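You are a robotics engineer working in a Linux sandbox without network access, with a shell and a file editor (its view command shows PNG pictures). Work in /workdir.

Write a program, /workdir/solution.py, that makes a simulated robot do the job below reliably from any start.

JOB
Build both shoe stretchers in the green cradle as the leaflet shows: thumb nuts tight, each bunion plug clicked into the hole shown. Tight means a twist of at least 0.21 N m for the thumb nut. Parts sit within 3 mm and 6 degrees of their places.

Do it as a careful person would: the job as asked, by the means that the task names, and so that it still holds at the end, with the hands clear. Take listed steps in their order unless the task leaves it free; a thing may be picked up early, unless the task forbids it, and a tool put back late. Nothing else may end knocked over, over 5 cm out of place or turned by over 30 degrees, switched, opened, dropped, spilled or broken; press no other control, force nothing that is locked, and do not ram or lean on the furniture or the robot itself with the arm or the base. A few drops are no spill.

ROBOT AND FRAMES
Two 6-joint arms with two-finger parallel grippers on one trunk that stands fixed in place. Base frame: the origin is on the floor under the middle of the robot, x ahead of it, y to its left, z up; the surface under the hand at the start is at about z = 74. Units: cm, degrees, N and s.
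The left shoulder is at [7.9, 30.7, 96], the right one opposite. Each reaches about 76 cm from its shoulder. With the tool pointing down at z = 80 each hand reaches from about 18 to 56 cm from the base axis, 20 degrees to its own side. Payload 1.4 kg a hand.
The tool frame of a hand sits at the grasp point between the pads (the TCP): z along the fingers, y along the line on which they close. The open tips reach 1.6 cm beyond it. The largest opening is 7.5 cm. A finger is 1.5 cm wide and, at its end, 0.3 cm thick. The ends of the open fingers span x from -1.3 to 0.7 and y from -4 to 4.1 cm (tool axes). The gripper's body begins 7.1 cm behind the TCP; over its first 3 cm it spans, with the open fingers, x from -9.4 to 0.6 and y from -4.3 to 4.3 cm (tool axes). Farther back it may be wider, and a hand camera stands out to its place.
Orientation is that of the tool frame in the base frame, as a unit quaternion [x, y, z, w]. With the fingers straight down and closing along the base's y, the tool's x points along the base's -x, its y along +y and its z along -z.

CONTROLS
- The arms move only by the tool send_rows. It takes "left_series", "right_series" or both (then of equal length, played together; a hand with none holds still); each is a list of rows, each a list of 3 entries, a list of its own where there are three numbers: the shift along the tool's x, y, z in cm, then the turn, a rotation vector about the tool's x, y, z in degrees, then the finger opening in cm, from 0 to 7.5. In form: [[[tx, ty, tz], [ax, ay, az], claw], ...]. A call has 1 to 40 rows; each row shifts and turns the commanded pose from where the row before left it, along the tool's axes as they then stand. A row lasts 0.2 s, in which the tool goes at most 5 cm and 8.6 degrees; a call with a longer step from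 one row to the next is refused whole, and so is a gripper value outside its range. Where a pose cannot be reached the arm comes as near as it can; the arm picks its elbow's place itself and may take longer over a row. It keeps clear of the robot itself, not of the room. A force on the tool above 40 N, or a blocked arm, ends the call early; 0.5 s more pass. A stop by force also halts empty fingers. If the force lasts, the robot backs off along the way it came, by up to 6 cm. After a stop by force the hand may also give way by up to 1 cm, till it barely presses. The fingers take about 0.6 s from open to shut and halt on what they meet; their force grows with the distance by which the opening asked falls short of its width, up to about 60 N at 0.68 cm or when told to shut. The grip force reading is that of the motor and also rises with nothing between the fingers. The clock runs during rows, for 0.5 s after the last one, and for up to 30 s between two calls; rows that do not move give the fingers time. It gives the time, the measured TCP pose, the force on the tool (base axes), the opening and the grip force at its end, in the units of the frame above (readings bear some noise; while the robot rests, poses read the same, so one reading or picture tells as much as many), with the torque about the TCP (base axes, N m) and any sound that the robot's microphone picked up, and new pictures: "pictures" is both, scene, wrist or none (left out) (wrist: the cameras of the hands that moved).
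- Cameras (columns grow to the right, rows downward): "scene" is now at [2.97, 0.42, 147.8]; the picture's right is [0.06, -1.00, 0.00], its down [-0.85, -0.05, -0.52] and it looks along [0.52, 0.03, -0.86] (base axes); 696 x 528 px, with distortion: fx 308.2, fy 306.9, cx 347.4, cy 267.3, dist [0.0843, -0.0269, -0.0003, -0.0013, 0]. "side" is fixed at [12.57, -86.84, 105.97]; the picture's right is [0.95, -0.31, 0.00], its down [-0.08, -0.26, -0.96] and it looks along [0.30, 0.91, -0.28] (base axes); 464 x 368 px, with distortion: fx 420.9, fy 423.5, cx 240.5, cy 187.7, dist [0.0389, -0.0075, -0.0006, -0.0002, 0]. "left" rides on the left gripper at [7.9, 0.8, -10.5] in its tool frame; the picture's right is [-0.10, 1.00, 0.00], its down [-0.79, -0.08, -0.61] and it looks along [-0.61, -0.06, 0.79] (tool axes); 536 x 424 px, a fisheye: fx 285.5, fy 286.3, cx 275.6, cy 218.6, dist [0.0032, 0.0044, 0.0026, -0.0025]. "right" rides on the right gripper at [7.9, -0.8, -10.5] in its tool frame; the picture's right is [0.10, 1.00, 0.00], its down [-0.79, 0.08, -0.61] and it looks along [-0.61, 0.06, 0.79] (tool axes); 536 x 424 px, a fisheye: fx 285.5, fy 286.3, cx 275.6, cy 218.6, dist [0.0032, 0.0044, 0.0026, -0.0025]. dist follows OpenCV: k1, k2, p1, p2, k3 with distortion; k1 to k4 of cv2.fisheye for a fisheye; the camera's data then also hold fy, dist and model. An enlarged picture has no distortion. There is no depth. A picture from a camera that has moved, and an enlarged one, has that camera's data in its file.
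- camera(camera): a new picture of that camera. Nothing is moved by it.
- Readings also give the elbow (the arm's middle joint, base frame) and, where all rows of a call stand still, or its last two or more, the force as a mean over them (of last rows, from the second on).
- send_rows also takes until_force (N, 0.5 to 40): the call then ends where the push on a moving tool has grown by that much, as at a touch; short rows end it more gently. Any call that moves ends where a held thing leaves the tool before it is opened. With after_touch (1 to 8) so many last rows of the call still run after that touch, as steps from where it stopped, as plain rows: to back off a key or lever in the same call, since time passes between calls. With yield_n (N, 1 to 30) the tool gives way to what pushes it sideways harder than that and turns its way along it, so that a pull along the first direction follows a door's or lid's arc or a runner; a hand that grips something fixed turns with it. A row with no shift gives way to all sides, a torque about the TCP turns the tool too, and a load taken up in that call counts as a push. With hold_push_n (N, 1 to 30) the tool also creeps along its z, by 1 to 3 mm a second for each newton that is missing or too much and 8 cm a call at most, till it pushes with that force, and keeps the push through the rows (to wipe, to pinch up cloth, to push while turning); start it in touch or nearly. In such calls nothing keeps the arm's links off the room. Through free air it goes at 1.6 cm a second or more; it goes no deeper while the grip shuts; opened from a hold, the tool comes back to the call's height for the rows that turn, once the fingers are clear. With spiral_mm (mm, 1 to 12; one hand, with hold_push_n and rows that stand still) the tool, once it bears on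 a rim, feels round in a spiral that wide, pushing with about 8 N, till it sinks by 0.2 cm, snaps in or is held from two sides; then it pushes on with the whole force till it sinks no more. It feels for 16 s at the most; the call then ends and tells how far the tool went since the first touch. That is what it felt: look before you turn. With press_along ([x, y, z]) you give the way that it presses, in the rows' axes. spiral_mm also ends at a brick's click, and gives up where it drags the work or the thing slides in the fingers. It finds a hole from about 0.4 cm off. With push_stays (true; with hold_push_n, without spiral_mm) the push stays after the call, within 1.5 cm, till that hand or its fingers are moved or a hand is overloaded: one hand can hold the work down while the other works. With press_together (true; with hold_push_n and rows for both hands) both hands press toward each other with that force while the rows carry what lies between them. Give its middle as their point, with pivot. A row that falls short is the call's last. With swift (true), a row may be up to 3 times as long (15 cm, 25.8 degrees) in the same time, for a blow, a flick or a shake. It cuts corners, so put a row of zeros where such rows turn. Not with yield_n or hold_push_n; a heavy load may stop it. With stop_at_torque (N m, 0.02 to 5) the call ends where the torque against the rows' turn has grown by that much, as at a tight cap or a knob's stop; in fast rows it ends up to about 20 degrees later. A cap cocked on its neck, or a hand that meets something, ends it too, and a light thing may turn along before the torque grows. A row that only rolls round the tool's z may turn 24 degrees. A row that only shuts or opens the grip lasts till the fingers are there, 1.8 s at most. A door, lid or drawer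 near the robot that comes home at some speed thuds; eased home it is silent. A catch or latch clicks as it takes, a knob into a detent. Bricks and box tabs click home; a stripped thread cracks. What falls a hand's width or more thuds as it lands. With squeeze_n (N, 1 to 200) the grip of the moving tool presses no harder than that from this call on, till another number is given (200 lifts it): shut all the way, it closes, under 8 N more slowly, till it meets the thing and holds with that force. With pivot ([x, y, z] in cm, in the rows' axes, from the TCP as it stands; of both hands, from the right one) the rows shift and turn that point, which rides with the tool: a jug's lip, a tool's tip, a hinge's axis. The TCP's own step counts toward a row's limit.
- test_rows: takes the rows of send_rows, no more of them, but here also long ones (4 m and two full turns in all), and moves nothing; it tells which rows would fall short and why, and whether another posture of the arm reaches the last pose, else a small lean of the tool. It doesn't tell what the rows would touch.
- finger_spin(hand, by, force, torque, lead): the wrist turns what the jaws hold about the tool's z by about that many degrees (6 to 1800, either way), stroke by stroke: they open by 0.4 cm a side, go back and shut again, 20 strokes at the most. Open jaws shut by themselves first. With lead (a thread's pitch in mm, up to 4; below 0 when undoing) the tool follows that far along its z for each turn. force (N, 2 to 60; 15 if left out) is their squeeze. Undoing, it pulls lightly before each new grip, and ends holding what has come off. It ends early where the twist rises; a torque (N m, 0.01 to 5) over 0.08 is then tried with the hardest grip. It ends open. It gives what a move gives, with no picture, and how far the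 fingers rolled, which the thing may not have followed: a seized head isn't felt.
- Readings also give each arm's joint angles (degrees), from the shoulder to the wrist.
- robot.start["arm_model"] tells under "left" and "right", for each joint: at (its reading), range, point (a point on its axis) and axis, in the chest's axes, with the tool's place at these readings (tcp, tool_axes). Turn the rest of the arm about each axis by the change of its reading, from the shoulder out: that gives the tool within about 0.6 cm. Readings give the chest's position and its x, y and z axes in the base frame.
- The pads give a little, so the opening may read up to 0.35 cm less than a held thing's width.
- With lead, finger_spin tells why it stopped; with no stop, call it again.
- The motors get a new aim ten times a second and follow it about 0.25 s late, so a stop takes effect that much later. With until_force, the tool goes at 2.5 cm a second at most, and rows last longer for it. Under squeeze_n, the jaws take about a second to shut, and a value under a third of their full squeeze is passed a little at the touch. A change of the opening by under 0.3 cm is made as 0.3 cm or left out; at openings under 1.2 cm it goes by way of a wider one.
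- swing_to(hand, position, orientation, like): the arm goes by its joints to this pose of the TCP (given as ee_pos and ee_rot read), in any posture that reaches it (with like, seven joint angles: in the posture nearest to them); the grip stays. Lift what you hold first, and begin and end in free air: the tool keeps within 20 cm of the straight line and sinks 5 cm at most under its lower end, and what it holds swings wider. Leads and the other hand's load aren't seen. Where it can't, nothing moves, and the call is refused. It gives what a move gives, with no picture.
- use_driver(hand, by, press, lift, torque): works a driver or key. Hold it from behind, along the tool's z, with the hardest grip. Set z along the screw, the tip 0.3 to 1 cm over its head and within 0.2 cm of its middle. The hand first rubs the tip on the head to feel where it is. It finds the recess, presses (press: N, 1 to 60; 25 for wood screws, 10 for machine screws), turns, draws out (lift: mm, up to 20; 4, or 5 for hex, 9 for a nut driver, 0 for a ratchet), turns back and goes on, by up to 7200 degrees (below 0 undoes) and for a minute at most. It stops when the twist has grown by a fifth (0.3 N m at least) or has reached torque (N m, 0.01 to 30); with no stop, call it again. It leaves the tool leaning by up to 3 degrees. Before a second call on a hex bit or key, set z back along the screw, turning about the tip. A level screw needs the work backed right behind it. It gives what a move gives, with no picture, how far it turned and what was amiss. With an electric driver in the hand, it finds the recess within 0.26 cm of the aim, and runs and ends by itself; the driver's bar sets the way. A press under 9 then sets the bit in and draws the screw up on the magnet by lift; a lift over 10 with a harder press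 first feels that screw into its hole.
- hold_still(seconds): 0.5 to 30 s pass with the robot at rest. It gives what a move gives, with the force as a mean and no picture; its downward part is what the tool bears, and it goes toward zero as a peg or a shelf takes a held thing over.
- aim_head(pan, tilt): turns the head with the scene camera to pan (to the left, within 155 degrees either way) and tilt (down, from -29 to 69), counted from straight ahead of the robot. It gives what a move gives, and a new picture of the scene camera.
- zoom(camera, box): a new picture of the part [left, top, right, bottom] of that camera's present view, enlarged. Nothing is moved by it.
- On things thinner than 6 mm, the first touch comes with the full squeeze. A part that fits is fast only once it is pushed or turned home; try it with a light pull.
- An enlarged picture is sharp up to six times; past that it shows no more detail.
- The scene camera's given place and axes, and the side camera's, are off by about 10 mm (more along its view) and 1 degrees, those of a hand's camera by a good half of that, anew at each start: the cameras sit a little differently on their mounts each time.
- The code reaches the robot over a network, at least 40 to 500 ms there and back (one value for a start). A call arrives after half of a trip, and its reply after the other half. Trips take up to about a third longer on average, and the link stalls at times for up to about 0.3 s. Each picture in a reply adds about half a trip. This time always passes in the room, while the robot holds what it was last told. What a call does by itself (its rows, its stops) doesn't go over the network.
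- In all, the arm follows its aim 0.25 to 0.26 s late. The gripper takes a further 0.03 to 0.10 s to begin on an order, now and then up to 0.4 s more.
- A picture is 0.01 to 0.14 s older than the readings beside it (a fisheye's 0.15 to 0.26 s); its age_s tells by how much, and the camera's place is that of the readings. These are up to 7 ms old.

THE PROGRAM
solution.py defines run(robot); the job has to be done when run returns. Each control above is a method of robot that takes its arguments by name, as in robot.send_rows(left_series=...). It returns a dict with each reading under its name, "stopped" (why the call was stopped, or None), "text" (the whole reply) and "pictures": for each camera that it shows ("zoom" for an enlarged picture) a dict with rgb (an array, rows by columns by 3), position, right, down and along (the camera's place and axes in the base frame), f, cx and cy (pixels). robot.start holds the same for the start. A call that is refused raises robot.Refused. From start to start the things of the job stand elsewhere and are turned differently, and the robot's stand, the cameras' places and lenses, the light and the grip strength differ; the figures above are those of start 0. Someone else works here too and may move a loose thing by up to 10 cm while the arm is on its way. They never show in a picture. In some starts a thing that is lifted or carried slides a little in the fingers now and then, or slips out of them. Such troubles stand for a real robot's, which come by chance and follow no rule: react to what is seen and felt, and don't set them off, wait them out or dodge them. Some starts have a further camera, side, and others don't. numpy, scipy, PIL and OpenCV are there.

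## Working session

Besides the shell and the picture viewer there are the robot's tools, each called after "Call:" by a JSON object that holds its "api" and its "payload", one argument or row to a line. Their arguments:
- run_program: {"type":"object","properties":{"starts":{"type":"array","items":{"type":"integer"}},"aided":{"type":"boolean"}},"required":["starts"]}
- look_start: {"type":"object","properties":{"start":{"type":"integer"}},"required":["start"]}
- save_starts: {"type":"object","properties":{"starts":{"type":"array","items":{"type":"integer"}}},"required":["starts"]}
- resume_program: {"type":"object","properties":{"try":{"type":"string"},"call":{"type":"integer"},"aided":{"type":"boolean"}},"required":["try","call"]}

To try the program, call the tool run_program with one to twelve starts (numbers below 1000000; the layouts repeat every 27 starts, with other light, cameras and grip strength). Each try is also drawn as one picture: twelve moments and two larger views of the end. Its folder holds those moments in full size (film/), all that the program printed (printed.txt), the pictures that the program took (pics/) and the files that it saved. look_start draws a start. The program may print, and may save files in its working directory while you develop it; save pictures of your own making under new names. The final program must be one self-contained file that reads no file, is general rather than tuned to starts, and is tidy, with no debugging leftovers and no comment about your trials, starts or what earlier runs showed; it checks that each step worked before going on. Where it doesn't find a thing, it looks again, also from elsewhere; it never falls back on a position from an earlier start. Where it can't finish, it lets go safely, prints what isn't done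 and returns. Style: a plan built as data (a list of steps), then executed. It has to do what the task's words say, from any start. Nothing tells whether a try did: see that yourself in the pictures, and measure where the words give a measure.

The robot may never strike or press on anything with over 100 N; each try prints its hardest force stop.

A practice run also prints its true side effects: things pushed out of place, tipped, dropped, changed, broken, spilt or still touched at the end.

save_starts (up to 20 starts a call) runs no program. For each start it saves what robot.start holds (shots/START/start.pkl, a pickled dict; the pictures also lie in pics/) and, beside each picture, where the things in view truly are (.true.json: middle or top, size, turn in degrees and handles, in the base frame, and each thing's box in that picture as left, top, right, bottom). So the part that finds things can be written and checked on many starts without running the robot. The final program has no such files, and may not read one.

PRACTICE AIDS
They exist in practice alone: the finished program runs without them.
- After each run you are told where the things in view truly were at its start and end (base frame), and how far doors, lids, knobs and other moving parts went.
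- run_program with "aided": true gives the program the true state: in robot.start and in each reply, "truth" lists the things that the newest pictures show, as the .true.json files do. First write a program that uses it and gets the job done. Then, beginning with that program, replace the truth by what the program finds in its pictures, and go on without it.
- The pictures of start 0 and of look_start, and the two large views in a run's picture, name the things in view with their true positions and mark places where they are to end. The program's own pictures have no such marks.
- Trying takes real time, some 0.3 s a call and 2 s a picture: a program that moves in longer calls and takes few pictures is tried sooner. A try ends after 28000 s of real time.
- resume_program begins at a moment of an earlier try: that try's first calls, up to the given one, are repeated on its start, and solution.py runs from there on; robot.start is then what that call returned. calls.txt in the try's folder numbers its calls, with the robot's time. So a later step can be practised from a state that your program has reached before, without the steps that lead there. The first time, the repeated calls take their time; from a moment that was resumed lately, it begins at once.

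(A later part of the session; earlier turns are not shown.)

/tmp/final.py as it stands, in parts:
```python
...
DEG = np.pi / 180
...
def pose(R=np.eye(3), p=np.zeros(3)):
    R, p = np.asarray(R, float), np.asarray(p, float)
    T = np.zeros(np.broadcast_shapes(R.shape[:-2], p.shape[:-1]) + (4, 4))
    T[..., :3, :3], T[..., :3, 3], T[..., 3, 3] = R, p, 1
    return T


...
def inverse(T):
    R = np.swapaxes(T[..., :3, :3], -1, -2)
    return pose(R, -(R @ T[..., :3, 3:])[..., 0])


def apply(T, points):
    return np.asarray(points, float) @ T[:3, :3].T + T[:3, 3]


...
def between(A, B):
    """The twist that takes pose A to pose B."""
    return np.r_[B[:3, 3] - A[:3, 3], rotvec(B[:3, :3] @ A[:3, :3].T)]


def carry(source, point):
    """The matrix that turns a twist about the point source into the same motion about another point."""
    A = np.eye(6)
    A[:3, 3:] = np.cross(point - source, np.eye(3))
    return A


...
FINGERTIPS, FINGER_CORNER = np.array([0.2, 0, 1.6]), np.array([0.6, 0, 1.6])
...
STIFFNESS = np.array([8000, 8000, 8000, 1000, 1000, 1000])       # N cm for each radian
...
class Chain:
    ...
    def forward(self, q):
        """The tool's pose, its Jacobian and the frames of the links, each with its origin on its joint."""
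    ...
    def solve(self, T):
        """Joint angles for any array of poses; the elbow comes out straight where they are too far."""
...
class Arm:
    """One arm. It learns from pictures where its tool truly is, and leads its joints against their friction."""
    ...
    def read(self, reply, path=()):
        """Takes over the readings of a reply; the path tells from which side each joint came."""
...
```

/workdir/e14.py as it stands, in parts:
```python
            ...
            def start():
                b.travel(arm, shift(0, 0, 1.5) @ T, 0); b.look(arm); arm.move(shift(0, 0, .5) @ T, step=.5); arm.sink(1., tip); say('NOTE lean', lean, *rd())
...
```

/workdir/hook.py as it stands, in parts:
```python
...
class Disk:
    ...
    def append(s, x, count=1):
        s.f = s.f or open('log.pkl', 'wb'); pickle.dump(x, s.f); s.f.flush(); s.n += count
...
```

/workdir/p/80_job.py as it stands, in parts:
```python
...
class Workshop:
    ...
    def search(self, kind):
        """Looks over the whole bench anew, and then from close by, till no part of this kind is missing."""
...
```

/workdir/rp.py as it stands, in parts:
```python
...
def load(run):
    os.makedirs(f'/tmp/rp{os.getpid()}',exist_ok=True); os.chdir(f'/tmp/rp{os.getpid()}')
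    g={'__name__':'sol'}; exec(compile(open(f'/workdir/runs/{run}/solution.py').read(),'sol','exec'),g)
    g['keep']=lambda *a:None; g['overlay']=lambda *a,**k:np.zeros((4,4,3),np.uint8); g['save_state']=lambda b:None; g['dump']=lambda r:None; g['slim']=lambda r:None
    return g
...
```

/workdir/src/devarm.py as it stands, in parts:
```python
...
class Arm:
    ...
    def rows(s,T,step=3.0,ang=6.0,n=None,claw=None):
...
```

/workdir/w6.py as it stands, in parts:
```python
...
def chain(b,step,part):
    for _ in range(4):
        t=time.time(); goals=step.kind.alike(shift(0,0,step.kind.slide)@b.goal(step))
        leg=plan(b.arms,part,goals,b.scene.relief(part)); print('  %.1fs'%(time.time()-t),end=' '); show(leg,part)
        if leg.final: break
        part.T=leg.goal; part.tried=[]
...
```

View /workdir/viz/m.png

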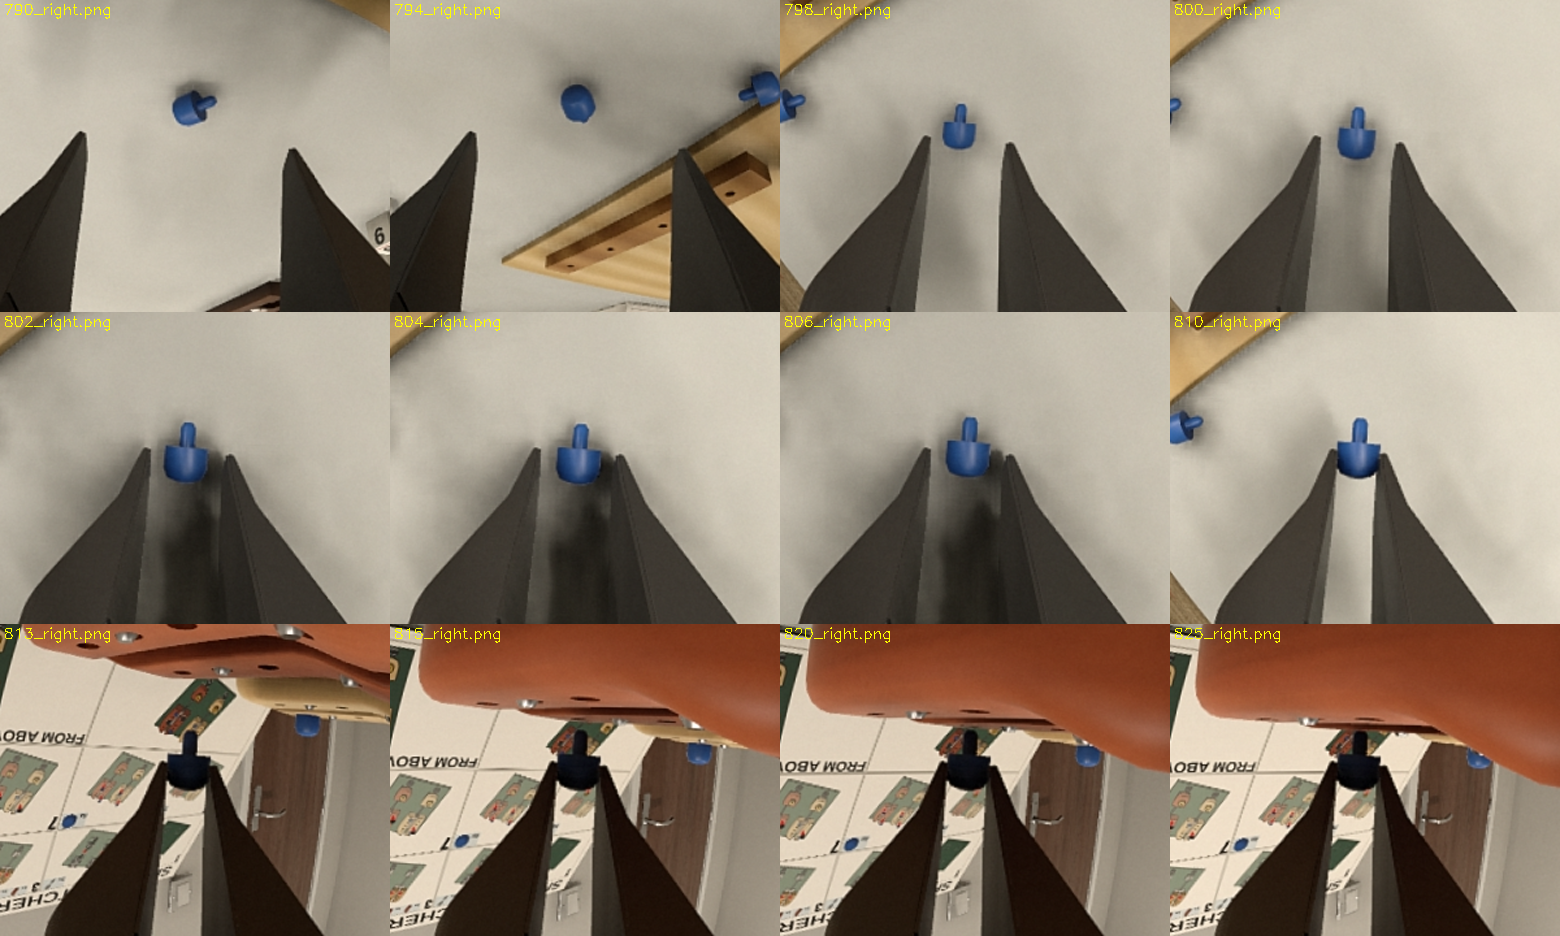

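```bash
cd /workdir; cat > pv.py <<'EOF'
import cv2,glob,numpy as np,sys,json
run,a,b=sys.argv[1],int(sys.argv[2]),int(sys.argv[3])
fs=sorted([f for f in glob.glob(f'runs/{run}/pics/*.png') if a<=int(f.split('/')[-1].split('_')[0])<=b and 'zoom' not in f],key=lambda f:int(f.split('/')[-1].split('_')[0]))
fs=fs[::int(sys.argv[4]) if len(sys.argv)>4 else 1][:12]
ims=[]
for f in fs:
    im=cv2.imread(f)[90:330,130:430]; im=cv2.resize(im,None,fx=1.3,fy=1.3,interpolation=cv2.INTER_CUBIC); cv2.putText(im,f.split('/')[-1],(3,14),0,.5,(0,255,255),1); ims.append(im)
while len(ims)%4: ims.append(ims[0]*0)
cv2.imwrite('viz/m.png',np.vstack([np.hstack(ims[i:i+4]) for i in range(0,len(ims),4)]))
EOF
python3 pv.py 050_start27 842 930
cat > q1.py <<'EOF'
exec(open('devlib.py').read())
class R: pass
def arms(start):
    r=R(); r.start=pickle.load(open(f'shots/{start}/start.pkl','rb')); return {n:Arm(r,n) for n in('left','right')}
def posture(A,f):
    n=f.split('_')[-1][:-5]; arm=A[n]; p=json.load(open(f))
    u,_,v=np.linalg.svd(np.array([p['right'],p['down'],p['along']],float).T)
    T=pose(u@v,p['position'])@inverse(arm.camera); return arm,T,arm.chain.solve(T)
if __name__=='__main__':
    A=arms(0); run,a,b=sys.argv[1],int(sys.argv[2]),int(sys.argv[3])
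    for k in range(a,b):
      for f in glob.glob(f'runs/{run}/pics/{k}_[lr]*.json'):
        arm,T,q=posture(A,f); _,J,_=arm.chain.forward(q)
        tip=apply(T,FINGERTIPS); lead=-26*carry(T[:3,3],tip)[2]@J/STIFFNESS
        print(k,arm.name[0],'tip',tip,'q',q/DEG,'bend',round((q[2]-arm.chain.zero[2])/DEG),'lean',round(np.arccos(-T[2,2])/DEG),'lead26',lead/DEG,'cmd',between(T,arm.chain.forward(q+lead)[0])[:3])
    print(arm.chain.limits.T/DEG)
EOF
python3 q1.py 050_start27 842 930
```

```text
842 r tip [62.47  0.15 81.2 ] q [ 22.46  55.19  79.84 -13.21  66.82 -11.87] bend 66 lean 61 lead26 [ 0.   11.49  7.45 27.51  4.95 -0.19] cmd [-17.58  -8.77 -18.96]
849 r tip [62.51  0.2  85.35] q [ 22.62  50.5   78.38  -7.25  67.27 -12.01] bend 65 lean 61 lead26 [ 0.   11.5   7.71 27.67  4.81 -0.14] cmd [-16.83  -8.47 -19.43]
854 l tip [62.85 -1.54 85.71] q [28.45 51.69 71.25  1.75 87.64 -1.53] bend 58 lean 55 lead26 [ 0.   11.73  7.87 27.49  0.53 -0.01] cmd [-17.01   9.4  -19.2 ]
856 l tip [63.19 -0.92 84.47] q [27.94 52.59 72.85 -1.14 88.   -1.49] bend 59 lean 56 lead26 [ 0.   11.73  7.82 27.67  0.43  0.02] cmd [-17.46   9.4  -19.15]
865 l tip [61.31  2.34 80.9 ] q [26.33 53.37 73.38  6.8  88.61 -2.5 ] bend 60 lean 46 lead26 [ 0.   11.14  7.19 22.95  0.25  0.1 ] cmd [-16.32   8.15 -15.79]
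867 l tip [62.59 -1.64 83.76] q [28.67 53.33 72.36 -0.34 87.76 -1.51] bend 59 lean 55 lead26 [ 0.   11.7   7.75 27.17  0.51 -0.01] cmd [-17.27   9.62 -18.8 ]
875 l tip [63.34 -1.06 85.54] q [28.35 52.44 70.03  2.5  89.18 -2.05] bend 56 lean 55 lead26 [ 0.   11.77  7.87 27.37  0.08  0.15] cmd [-17.1    9.25 -19.21]
877 l tip [62.81 -0.75 83.71] q [28.01 52.82 73.47 -0.94 88.17 -1.57] bend 60 lean 55 lead26 [ 0.   11.65  7.74 27.18  0.39  0.03] cmd [-17.4    9.39 -18.69]
894 l tip [63.32 -0.97 85.91] q [27.48 51.62 71.33  1.2  86.42 -1.55] bend 58 lean 56 lead26 [ 0.   11.75  7.9  27.72  0.85 -0.08] cmd [-17.17   9.22 -19.38]
896 l tip [62.53 -0.85 83.83] q [28.14 52.15 74.65 -1.7  88.03 -1.25] bend 61 lean 55 lead26 [ 0.   11.62  7.73 27.29  0.45 -0.01] cmd [-17.38   9.45 -18.67]
904 l tip [62.75 -1.3  85.91] q [28.64 50.6  73.47 -0.25 88.53 -2.53] bend 60 lean 56 lead26 [ 0.   11.69  7.89 27.91  0.22  0.16] cmd [-17.15   9.43 -19.31]
913 l tip [62.59 -1.33 85.54] q [28.49 51.49 71.3   2.82 87.92 -1.61] bend 58 lean 54 lead26 [ 0.   11.67  7.82 27.04  0.46  0.01] cmd [-16.86   9.31 -18.85]
915 l tip [63.06 -0.58 84.07] q [27.56 52.62 73.28 -0.97 87.5  -1.27] bend 60 lean 55 lead26 [ 0.   11.68  7.77 27.36  0.59 -0.04] cmd [-17.45   9.31 -18.87]
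[[-148.  -88.    2.  -88.    2. -118.]
 [ 173.  118.  175.   88.  178.  118.]]
```

View /workdir/viz/m.png

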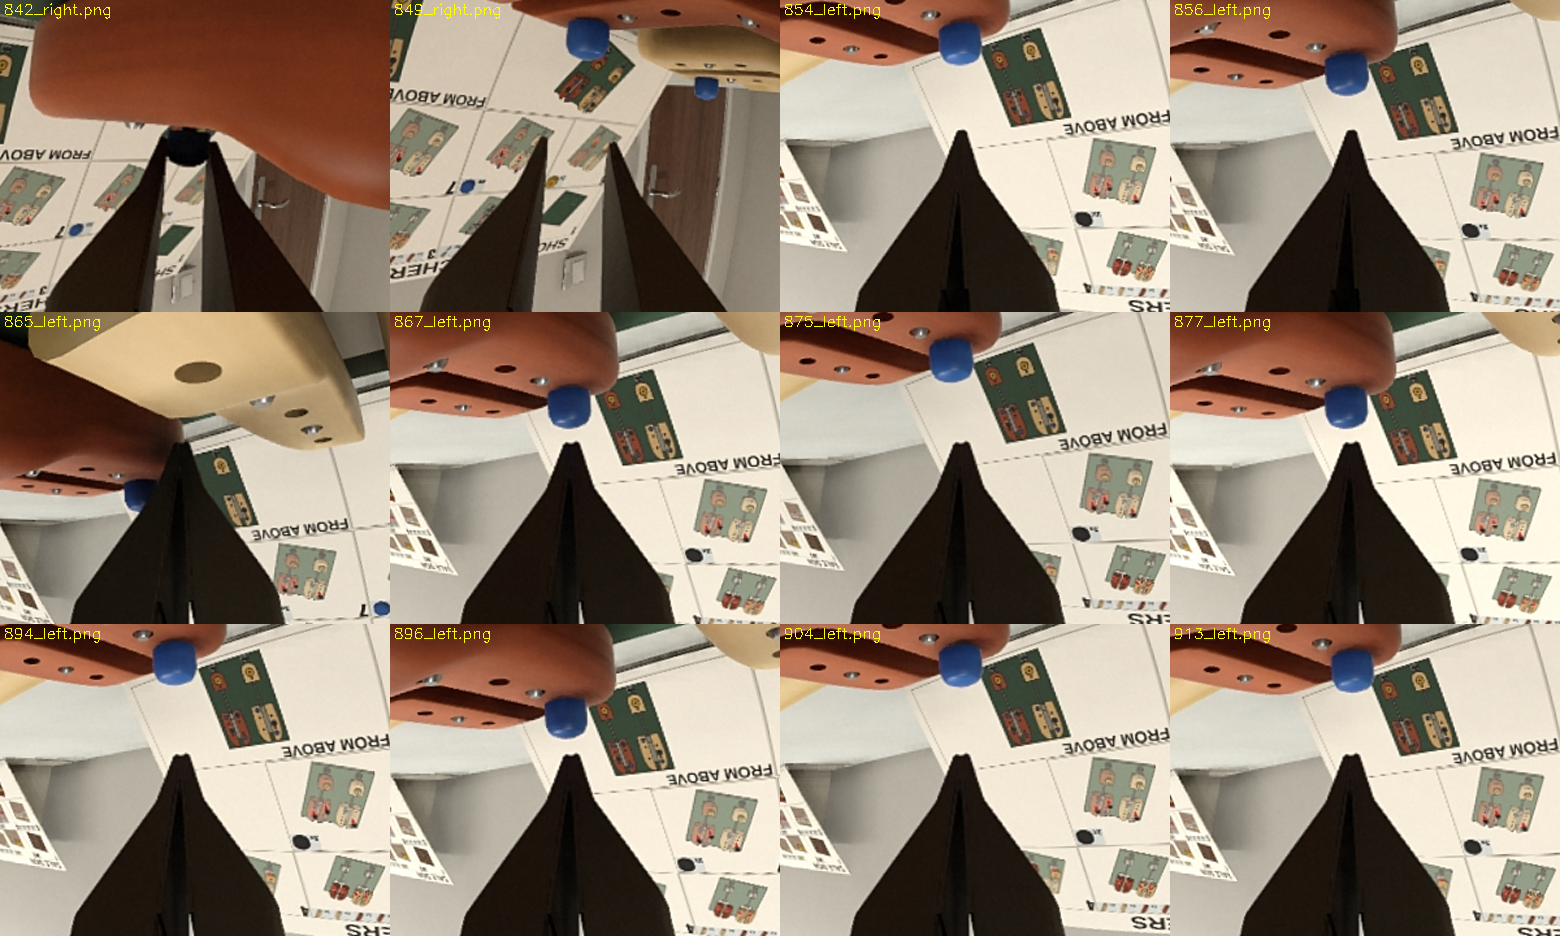

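```bash
cd /workdir; cat > q2.py <<'EOF'
import re,glob,numpy as np
np.set_printoptions(precision=2,suppress=True,linewidth=200)
tot=0;pressed=0;rows=[]
for f in sorted(glob.glob('runs/04[1-5]_*/dev.txt')):
    step=None;seq=[]
    for l in open(f):
        if '=====' in l:
            if step and 'plug' in step:
                tot+=1
                s=' '.join(seq); rows.append((f[5:16],step[:40],s))
            step=l.split('=====')[1].strip();seq=[]
        elif 'PUSH' in l:
            m=re.search(r'PUSH (bear )?(\d+).*?\[(.*?)\]',l); v=np.array(m[3].split(),float)
            seq.append(f'{m[2]}'+(f'({v[0]:.1f},{v[1]:.1f},{v[2]:.1f})' if np.linalg.norm(v[:3])>0.35 else ''))
        elif 'let go' in l: seq.append('|')
        elif 'SINK' in l and '|' in seq: seq.append('/')
        elif 'snap' in l and 'TEXT' in l: seq.append('*')
print(tot, sum('/' in r[2] for r in rows))
for r in rows:
    if '/' in r[2]: print(r[0],r[1][:5],r[1][24:],':',r[2][r[2].rfind('4 10'):][:170])
EOF
python3 q2.py | cut -c1-200 | head -90; ls runs/050_start28/pics | grep png | sort -n | tail -150 | tr '\n' ' ' | sed 's/.png//g'
```

```text
171 89
043_start0/ small  left beech toe  : 4 10 16 22 | / 10 * 16
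043_start0/ small  left cedar toe  : 4 10 16 22 | / 10 * 16(-0.2,0.1,-0.2)
043_start0/ small  right beech toe : 4 10 16 22 | / 10 * 16
043_start0/ small  right cedar toe : 2
043_start0/ large  left beech toe  : 4 10 16 22 | / 10 16 * 22
043_start0/ large  right cedar toe : 4 10 16 22 | / 10 16 * 22
043_start0/ large  left cedar toe  : 4 10 16 22 | / 10 16 * 22
043_start11 small  left beech toe  : 4 10 16 22 | / 10 16 * 22
043_start11 small  left cedar toe  : 4 10 * 16 |
043_start11 small  right beech toe : 4 10 16 22 | / 10 * 16
043_start11 small  right cedar toe : 6
043_start11 large  left beech toe  : 4 10 16 22 | / 10 16 * 22
043_start11 large  left cedar toe  : 4 10 16 22 | / 10 16 * 22
043_start15 small  left beech toe  : 4 10 16 22 | / 10 16 * 22
043_start15 small  left cedar toe  : |
043_start15 small  right beech toe : 4 10 16 22 | / 10(-0.5,0.4,-1.1)
043_start15 small  right cedar toe : 4 10 16 22 | / 10 16 * 22
043_start2/ small  left beech toe  : 4 10 * 16 |
043_start2/ small  left cedar toe  : 4 10 * 16 |
043_start2/ small  right beech toe : 4 10 16 22 | / 10 * 16
043_start2/ small  right cedar toe : 4 10 16 22 | / 10 * 16
043_start2/ large  left cedar toe  : 4 10 16 22 | / 10 * 16
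043_start3/ small  left beech toe  : 4 10 * 16 |
043_start3/ small  right beech toe : 4 10 16 22 | / 10 * 16
043_start4/ small  left beech toe  : 4 10 16 22 | / 10(0.3,0.0,-0.2) 16(-0.7,0.5,-1.1)
043_start4/ small  left cedar toe  : 4 10 16 22 | / 10 16(0.5,-0.1,-0.5)
043_start4/ small  right beech toe : 4 10 16 22 | / * 10
043_start4/ small  right cedar toe : 4 10 16 22 | / 10 16 * 22
043_start4/ large  left beech toe  : 4 10 16 22 | / 10 * 16
043_start5/ small  left beech toe  : 4 10 16 22 | / 10 * 16
043_start5/ small  left cedar toe  : 4 10 * 16 |
043_start5/ small  right beech toe : 4 10 16 22 | / 10 16 * 22
043_start5/ small  right cedar toe : 4 10 16 22 | / 10 * 16
043_start5/ large  right cedar toe : 4 10 16 * 22(-0.1,-0.0,-0.5) |
043_start5/ large  left cedar toe  : 4 10 16 22 | / 10 * 16
043_start7/ small  left beech toe  : 4 10 * 16 |
043_start7/ small  left cedar toe  : 4 10 * 16 |
043_start7/ small  right beech toe : 4 10 * 16 |
043_start7/ small  right cedar toe : 4 10 * 16 |
043_start7/ large  left cedar toe  : 4 10 * 16 |
043_start8/ small  left beech toe  : 4 10 16 22 | / 10 16 * 22
043_start8/ small  right beech toe : 4 10 16 22 | / 10 16 * 22
043_start8/ small  right cedar toe : 4 10 16 22 | / 10 * 16
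043_start8/ large  left beech toe  : 4 10 16 22 | / 10 * 16
043_start8/ large  right cedar toe : 4 10 * 16 |
045_start10 small  left beech toe  : 4 10 * 16 |
045_start10 small  left cedar toe  : 4 10 16 * 22 |
045_start10 small  right cedar toe : 4 10 * 16 |
045_start17 small  left beech toe  : 4 10 16 22 | / 10 16 * 22
045_start17 small  right beech toe : 4 10 16 * 22 |
045_start17 small  right cedar toe : 4 10 16 22 | / 10 16 * 22
045_start19 small  left beech toe  : 4 10 16 22 | / 10 * 16
045_start19 small  left cedar toe  : 4 10 16 22 | / 10 16 * 22
045_start19 small  right beech toe : 4 10 16 22 | / 10 16 * 22
045_start19 small  right cedar toe : 4 10 16 22 | / 10 * 16
045_start19 large  right cedar toe : 4 10 16 22 | / 10 * 16
045_start20 small  left beech toe  : 4 10 16 * 22(-0.1,-0.0,-0.4) |
045_start20 small  right beech toe : 4 10 16 22 | / 10 16 * 22
045_start21 small  left beech toe  : 4 10 16 22 | / 10 * 16
045_start21 small  right cedar toe : 4 10 16 22 | / 10 * 16
045_start21 large  right cedar toe : 4 10 16 22 | / 10 * 16
045_start21 large  left cedar toe  : 4 10 16 22 | / 10 * 16
045_start22 small  left beech toe  : 4 10 * 16 |
045_start22 small  left cedar toe  : 4 10 * 16 |
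045_start22 small  right beech toe : 4 10 16 22 | / 10 16 * 22
045_start22 large  left beech toe  : 4 10 16 * 22 |
045_start22 large  right cedar toe : 4 10 * 16 |
045_start22 large  left cedar toe  : 4 10 16 22 | / 10 16 * 22
045_start23 small  left beech toe  : 4 10 16 22 | / 10 * 16
045_start23 small  left cedar toe  : 4 10 16 22(-0.1,-0.0,-0.3) | / 10 16 22 * 26
045_start23 small  right beech toe : 4 10 16 22 | / 10 * 16
045_start23 small  right cedar toe : 4 10 16 22 | / 10 * 16
045_start23 large  right cedar toe : 4 10 16 22 | / 10 * 16
045_start24 small  left beech toe  : 4 10 16 22 | / 10 16 * 22
045_start24 small  left cedar toe  : 4 10 16 22 | / 10 16 * 22
045_start24 small  right cedar toe : 4 10 16 22 | / 10 * 16
045_start24 large  left cedar toe  : 4 10 16 22 | / 10 16 * 22
045_start25 small  left beech toe  : 4 10 16 22 | / 10 * 16
045_start25 small  left cedar toe  : 4 10 16 22 | / 10 16 * 22
045_start25 small  right cedar toe : 4 10 16 22(-0.2,-0.2,-0.2) | / 10 16 22 * 26
045_start25 large  left cedar toe  : 4 10 16 * 22 |
045_start26 small  left beech toe  : 4 10 16 22 | / 10 16 * 22
045_start26 small  left cedar toe  : 4 10 16 22 | / 10 16 22 * 26
045_start26 small  right beech toe : 4 10 16 22 | / 10 16 * 22
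045_start26 small  right cedar toe : 2
045_start26 large  left cedar toe  : 4 10 16 22 | / 10 16 * 22
045_start4/ small  left cedar toe  : 4 10 16 * 22 |
045_start4/ small  right beech toe : 4 10 16 22 | / * 10
045_start4/ small  right cedar toe : 4 10 16 22 | / 10 16 * 22
836_left 838_left 843_left 846_left 848_left 851_left 857_left 864_left 869_right 870_zoom 873_right 874_zoom 878_right 880_right 882_right 884_right 886_right 888_right 892_right 895_right 899_right 902_right 903_zoom 906_right 907_zoom 910_right 912_right 914_right 916_right 918_right 920_right 922_right 926_right 929_right 931_right 943_right 955_right 962_right 968_zoom 969_zoom 972_left 973_zoom 978_right 979_zoom 983_right 985_right 987_right 989_right 991_right 995_right 998_right 1002_right 1005_right 1006_zoom 1009_right 1010_zoom 1015_left 1017_left 1019_left 1021_left 1025_left 1028_left 1030_left 1042_left 1046_left 1053_left 1058_right 1059_zoom 1062_right 1063_zoom 1066_right 1068_right 1070_right 1072_right 1076_right 1079_right 1083_right 1086_right 1087_zoom 1090_right 1091_zoom 1097_left 1099_left 1101_left 1103_left 1107_left 1110_left 1112_left 1115_left 1124_left 1131_left 1134_left 1136_left 1147_left 1148_zoom 1151_left 1152_zoom 1155_left 1157_left 1159_left 1161_left 1165_left 1168_left 1170_left 1181_left 1188_left 1190_left 1192_left 1195_left 1202_left 1204_left 1206_left 1211_left 1224_left 1226_left 1228_left 1239_left 1250_left 1252_left 1254_left 1264_left 1273_left 1275_left 1277_left 1279_left 1288_left 1290_left 1292_left 1300_left 1302_left 1304_left 1306_left 1311_left 1323_left 1325_left 1327_left 1331_left 1338_left 1340_left 1342_left 1347_left 1352_left 1354_left 1356_left 1363_left 1367_left 1369_left 1371_left 1373_left 1380_left 
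```

```bash
cd /workdir; python3 - <<'EOF'
import cv2,numpy as np
ims=[]
for n in (1147,1151,1155,1159,1161,1165,1168,1170,1188,1190,1206,1250,1300,1340,1373,1380):
    im=cv2.imread(f'runs/050_start28/pics/{n}_left.png')[70:310,130:430]; im=cv2.resize(im,None,fx=1.3,fy=1.3,interpolation=cv2.INTER_CUBIC); cv2.putText(im,str(n),(3,14),0,.5,(0,255,255),1); ims.append(im)
cv2.imwrite('viz/m.png',np.vstack([np.hstack(ims[i:i+4]) for i in range(0,len(ims),4)]))
EOF
python3 q1.py 050_start28 1145 1192 | cut -c1-110; python3 q1.py 050_start28 1370 1382 | cut -c1-110
```

```text
1147 l tip [57.55 53.45 78.52] q [-28.34  50.72  79.46  13.73  72.45 -22.64] bend 66 lean 40 lead26 [ 0.   10.
1151 l tip [59.51 49.59 78.81] q [-14.33  55.28  69.    25.53 116.85  37.21] bend 55 lean 40 lead26 [ 0.   10.
1155 l tip [61.62 52.77 79.97] q [-33.2   63.83  56.92  27.36  41.18 -50.61] bend 43 lean 56 lead26 [ 0.   10.
1157 l tip [61.19 53.1  77.62] q [-33.76  66.23  57.51  25.41  40.78 -51.67] bend 44 lean 56 lead26 [ 0.   10.
1159 l tip [60.98 53.52 75.44] q [-34.09  68.38  58.29  22.29  41.38 -51.06] bend 45 lean 55 lead26 [ 0.   10.
1161 l tip [61.36 53.07 75.57] q [-33.61  68.43  58.22  21.78  41.04 -50.87] bend 44 lean 56 lead26 [ 0.   10.
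1165 l tip [61.9  53.02 80.41] q [-33.38  63.96  56.15  27.11  40.7  -50.21] bend 42 lean 57 lead26 [ 0.   10.
1168 l tip [54.34  1.48 83.13] q [  43.79   60.53   55.52   54.73  120.13 -110.67] bend 42 lean 31 lead26 [  0
1170 l tip [54.28  1.29 81.74] q [  43.85   61.43   56.83   52.07  119.54 -109.67] bend 43 lean 31 lead26 [  0
1181 l tip [54.35  1.27 81.92] q [  43.96   60.97   57.72   51.09  120.13 -109.87] bend 44 lean 32 lead26 [  0
1188 l tip [54.36  1.41 81.66] q [  44.02   61.48   57.62   51.05  120.82 -109.72] bend 44 lean 32 lead26 [  0
1190 l tip [54.41  1.24 83.19] q [  44.     60.21   56.35   53.19  120.36 -109.86] bend 43 lean 32 lead26 [  0
[[-148.  -88.    2.  -88.    2. -118.]
 [ 173.  118.  175.   88.  178.  118.]]
1371 l tip [54.27  1.4  82.43] q [  43.86   60.26   57.74   51.92  119.86 -109.78] bend 44 lean 31 lead26 [  0
1373 l tip [54.15  1.46 81.64] q [  43.95   60.42   59.4    49.97  120.05 -109.75] bend 46 lean 32 lead26 [  0
1380 l tip [54.18  1.53 81.54] q [  44.1    61.32   58.2    51.    120.94 -109.56] bend 44 lean 32 lead26 [  0
[[-148.  -88.    2.  -88.    2. -118.]
 [ 173.  118.  175.   88.  178.  118.]]
```

View /workdir/viz/m.png

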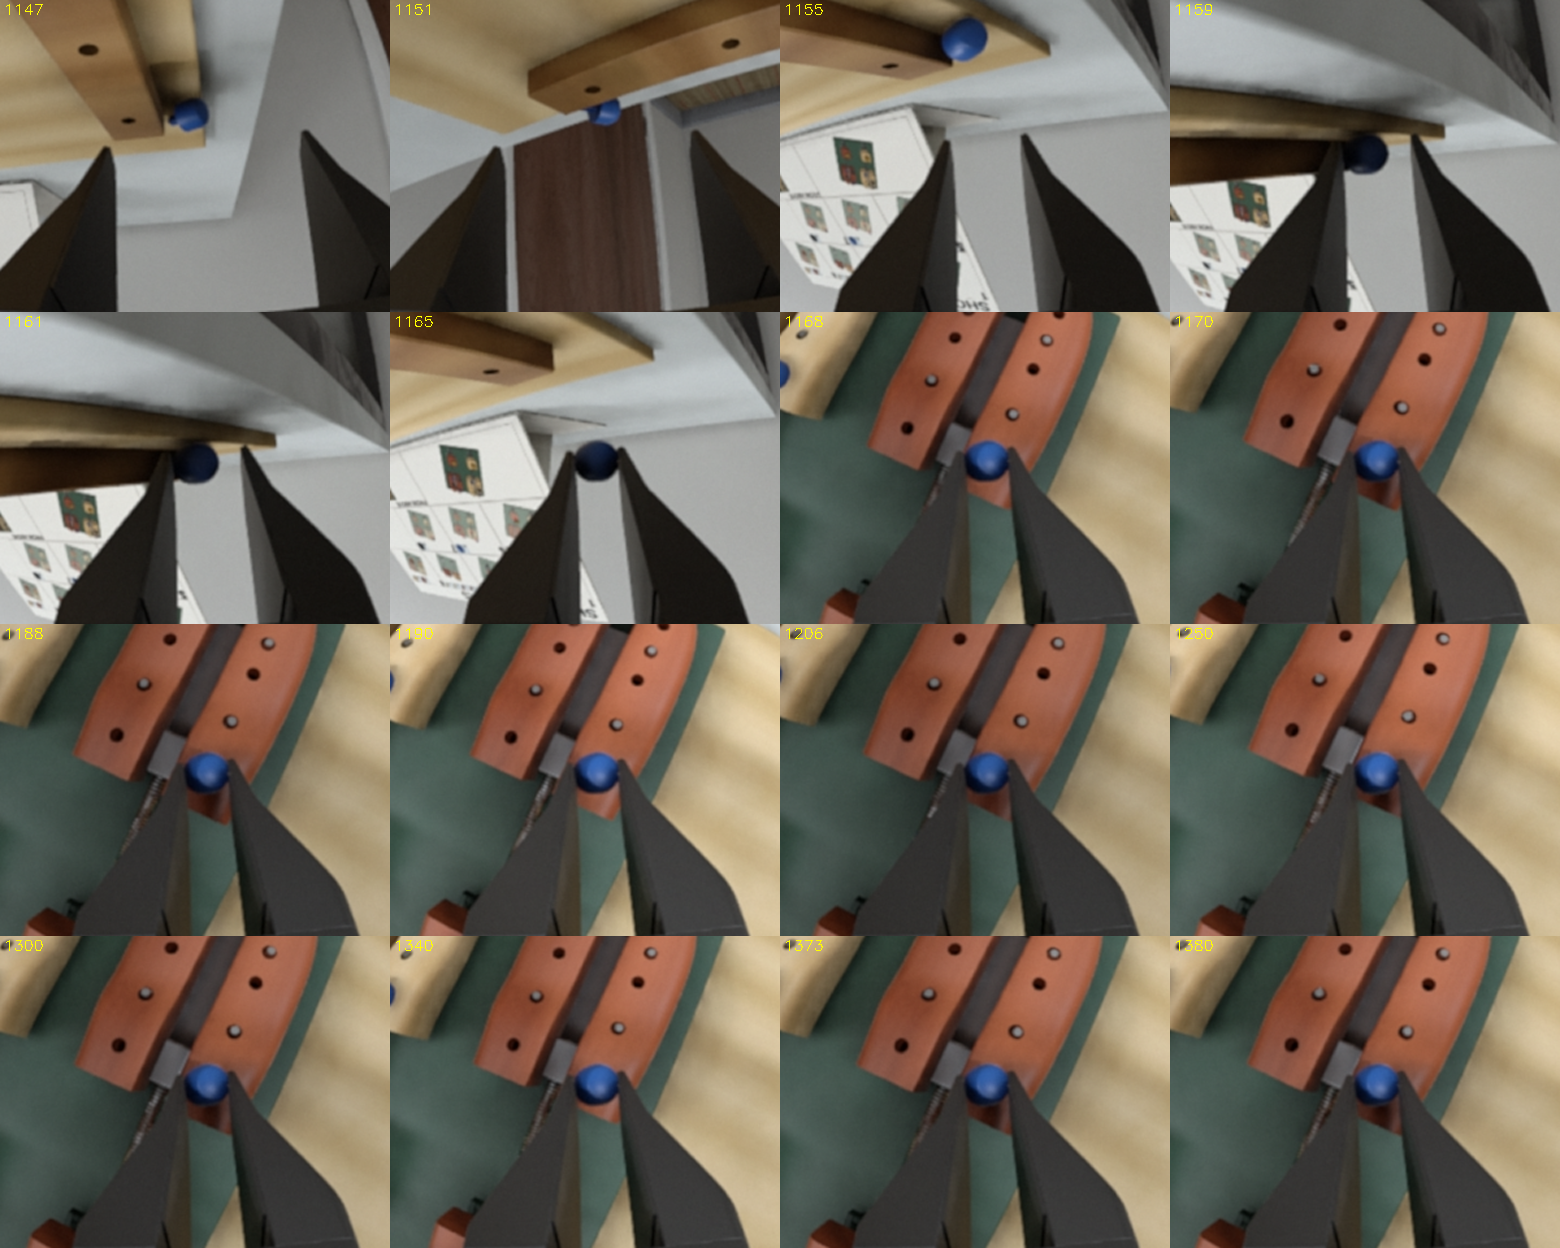

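```bash
cd /workdir; cat > q3.py <<'EOF'
import re,glob,numpy as np
np.set_printoptions(precision=2,suppress=True,linewidth=200)
rows=[]
for f in sorted(glob.glob('runs/045_*/dev.txt')):
    step=None
    for l in open(f):
        if '=====' in l: step=l.split('=====')[1].strip(); dz=[];snap=0; on=True
        if not step or 'plug' not in step: continue
        if '] pick ' in l: pk=re.search(r'lean \d+ (\d+) mid \[(.*?)\]',l); dz=[];snap=0;on=True
        if 'miss [' in l: miss=np.array(l.split('miss [')[1].split(']')[0].split(),float)
        if 'PUSH' in l and on:
            m=re.search(r'PUSH (bear )?(\d+).*?\[(.*?)\]',l); dz.append(float(m[3].split()[2]))
        if 'snap' in l and 'TEXT' in l and on: snap=1
        if 'let go' in l and dz and on:
            rows.append((snap,f[15:17],step[:5],int(pk[1]),pk[2].split()[-1],miss[2],np.array(dz))); on=False
for r in sorted(rows,key=lambda r:(r[0],r[2],r[3])): print(*r, round(r[-1].sum(),2))
EOF
python3 q3.py; ls -la --time-style=full-iso runs/050_start*/film.png runs/049*/film.png runs/050_start27/solution.py | awk '{print $7,$9}'
```

```text
0 9/ large 25 0.8 0.08 [-0.02  0.02 -0.07 -0.01] -0.08
0 1/ large 25 0.8 0.08 [-0.   -0.07 -0.02 -0.04] -0.13
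0 6/ large 25 0.8 0.1 [ 0.01 -0.01 -0.01 -0.11] -0.12
0 1/ large 35 0.8 0.04 [-0.05 -0.   -0.01 -0.04] -0.1
0 3/ large 35 0.8 0.08 [-0.06 -0.04  0.04 -0.1 ] -0.16
0 4/ large 35 0.8 0.08 [-0.06 -0.02  0.01 -0.06] -0.13
0 1/ large 50 0.8 0.2 [-0.14 -0.   -0.    0.03] -0.11
0 2/ large 55 0.8 0.39 [-0.04 -0.02 -0.03 -0.04] -0.13
0 5/ small 25 0.8 0.42 [-0.01 -0.   -0.05 -0.22] -0.28
0 6/ small 35 0.8 0.08 [-0.03 -0.    0.01 -0.04] -0.06
0 9/ small 40 0.8 -0.07 [-0.05 -0.01 -0.01  0.09] 0.02
0 9/ small 40 0.8 0.07 [-0.03  0.01  0.   -0.02] -0.04
0 0/ small 40 0.8 0.53 [-0.05 -0.    0.01 -0.05] -0.09
0 1/ small 40 0.8 0.19 [-0.02 -0.   -0.02 -0.03] -0.07
0 2/ small 40 0.8 0.09 [-0.07  0.02 -0.01 -0.  ] -0.06
0 3/ small 40 0.8 0.41 [-0.34 -0.   -0.03 -0.13] -0.5
0 3/ small 40 0.8 0.06 [-0.04 -0.02 -0.02  0.02] -0.06
0 3/ small 40 0.8 0.08 [-0.    0.02 -0.03 -0.03] -0.04
0 5/ small 40 0.8 -0.06 [-0.04  0.   -0.03 -0.01] -0.08
0 6/ small 40 0.8 0.06 [-0.01  0.   -0.    0.  ] -0.01
0 6/ small 40 0.8 0.05 [-0.02  0.    0.01 -0.  ] -0.01
0 /d small 40 0.8 0.22 [-0.02 -0.02  0.01  0.03] 0.0
0 9/ small 45 0.8 0.11 [-0.01 -0.03  0.   -0.05] -0.09
0 1/ small 45 0.8 0.43 [-0.05  0.   -0.02 -0.02] -0.09
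0 7/ small 50 0.8 0.07 [-0.07  0.03 -0.03 -0.  ] -0.07
0 7/ small 50 0.8 0.25 [-0.3  -0.02 -0.01 -0.04] -0.37
0 4/ small 50 0.8 0.09 [-0.05  0.    0.   -0.04] -0.09
0 6/ small 50 0.8 0.54 [-0.38  0.01  0.   -0.  ] -0.37
0 /d small 50 0.8 0.16 [-0.02 -0.04  0.02 -0.04] -0.08
0 4/ small 55 0.8 0.09 [-0.05 -0.03 -0.25 -0.18] -0.51
0 4/ small 55 0.8 0.1 [-0.04  0.   -0.26 -0.21] -0.51
0 9/ small 60 0.8 0.02 [-0.03 -0.01 -0.11  0.  ] -0.15
0 3/ small 60 0.8 0.04 [-0.05 -0.04 -0.06 -0.35] -0.5
0 5/ small 60 0.8 0.1 [-0.01 -0.01 -0.02 -0.24] -0.28
1 6/ large 5 0.8 0.05 [-0.01 -0.02 -0.09] -0.12
1 9/ large 20 0.8 0.02 [-0.02  0.01 -0.04] -0.05
1 9/ large 20 0.8 -0.05 [-0.06 -0.16] -0.22
1 3/ large 20 0.8 0.09 [-0.01  0.   -0.03 -0.17] -0.21
1 5/ large 25 0.8 0.07 [-0.02 -0.01 -0.02 -0.15] -0.2
1 7/ large 30 0.8 0.13 [-0.02 -0.02 -0.09] -0.13
1 4/ large 30 0.8 -0.0 [-0.03  0.02 -0.06] -0.07
1 4/ large 30 0.8 0.05 [-0.   -0.   -0.18] -0.18
1 /d large 30 0.8 0.07 [ 0.03 -0.04 -0.11] -0.12
1 /d large 30 0.8 0.06 [-0.06 -0.03 -0.1 ] -0.19
1 0/ large 35 0.8 0.04 [-0.01 -0.03  0.01 -0.09] -0.12
1 0/ large 35 0.8 0.1 [ 0.01 -0.   -0.   -0.08] -0.07
1 3/ large 35 0.8 0.06 [ 0.05 -0.03 -0.18] -0.16
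1 5/ large 35 0.8 0.13 [-0.01 -0.09] -0.1
1 /d large 35 0.8 0.06 [-0.    0.01 -0.02 -0.23] -0.24
1 0/ large 40 0.8 0.12 [-0.02  0.02 -0.03 -0.1 ] -0.13
1 7/ large 40 0.8 0.2 [-0.18 -0.03 -0.03 -0.18] -0.42
1 7/ large 45 0.8 0.08 [-0.04 -0.04 -0.04 -0.09] -0.21
1 6/ large 45 0.8 0.1 [-0.01 -0.01 -0.02 -0.14] -0.18
1 2/ large 55 0.8 0.11 [-0.05  0.01 -0.13] -0.17
1 5/ large 55 0.8 0.11 [-0.01 -0.   -0.01 -0.11] -0.13
1 2/ large 60 0.8 0.13 [-0.01 -0.   -0.04 -0.18] -0.23
1 7/ small 40 0.8 0.03 [-0.16 -0.03 -0.03 -0.2 ] -0.42
1 4/ small 40 0.8 0.4 [-0.03 -0.04 -0.35] -0.42
1 0/ small 45 0.8 -0.08 [-0.02 -0.   -0.   -0.09] -0.11
1 2/ small 45 0.8 0.04 [-0.03 -0.   -0.19] -0.22
1 0/ small 50 0.8 0.12 [-0.06  0.01 -0.1 ] -0.15
1 0/ small 55 0.8 0.09 [-0.   -0.01 -0.15] -0.16
1 1/ small 55 0.8 0.21 [-0.24  0.03 -0.34] -0.55
1 1/ small 55 0.8 0.09 [-0.02 -0.01 -0.36] -0.39
1 0/ small 60 0.8 0.07 [ 0.    0.   -0.03 -0.12] -0.15
1 0/ small 60 0.8 0.23 [-0.13  0.01 -0.   -0.43] -0.55
1 0/ small 60 0.8 0.05 [-0.01 -0.01 -0.01 -0.13] -0.16
1 2/ small 60 0.8 0.07 [-0.02 -0.03 -0.21] -0.26
1 5/ small 60 0.8 0.0 [-0.03 -0.   -0.12] -0.15
1 /d small 60 0.8 0.07 [-0.04  0.01 -0.16] -0.19
1 7/ small 65 0.8 0.12 [-0.1  -0.01 -0.04 -0.28] -0.43
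1 2/ small 65 0.8 0.18 [-0.04  0.01 -0.2 ] -0.23
1 /d small 65 0.8 0.06 [-0.01 -0.04 -0.02 -0.2 ] -0.27
00:00:00.000000000 runs/049_start45/film.png
00:00:00.000000000 runs/049_start47/film.png
00:00:00.000000000 runs/050_start27/film.png
19:21:34.335768030 runs/050_start27/solution.py
00:00:00.000000000 runs/050_start28/film.png
00:00:00.000000000 runs/050_start29/film.png
00:00:00.000000000 runs/050_start30/film.png
00:00:00.000000000 runs/050_start31/film.png
00:00:00.000000000 runs/050_start32/film.png
00:00:00.000000000 runs/050_start33/film.png
00:00:00.000000000 runs/050_start34/film.png
00:00:00.000000000 runs/050_start35/film.png
00:00:00.000000000 runs/050_start36/film.png
```

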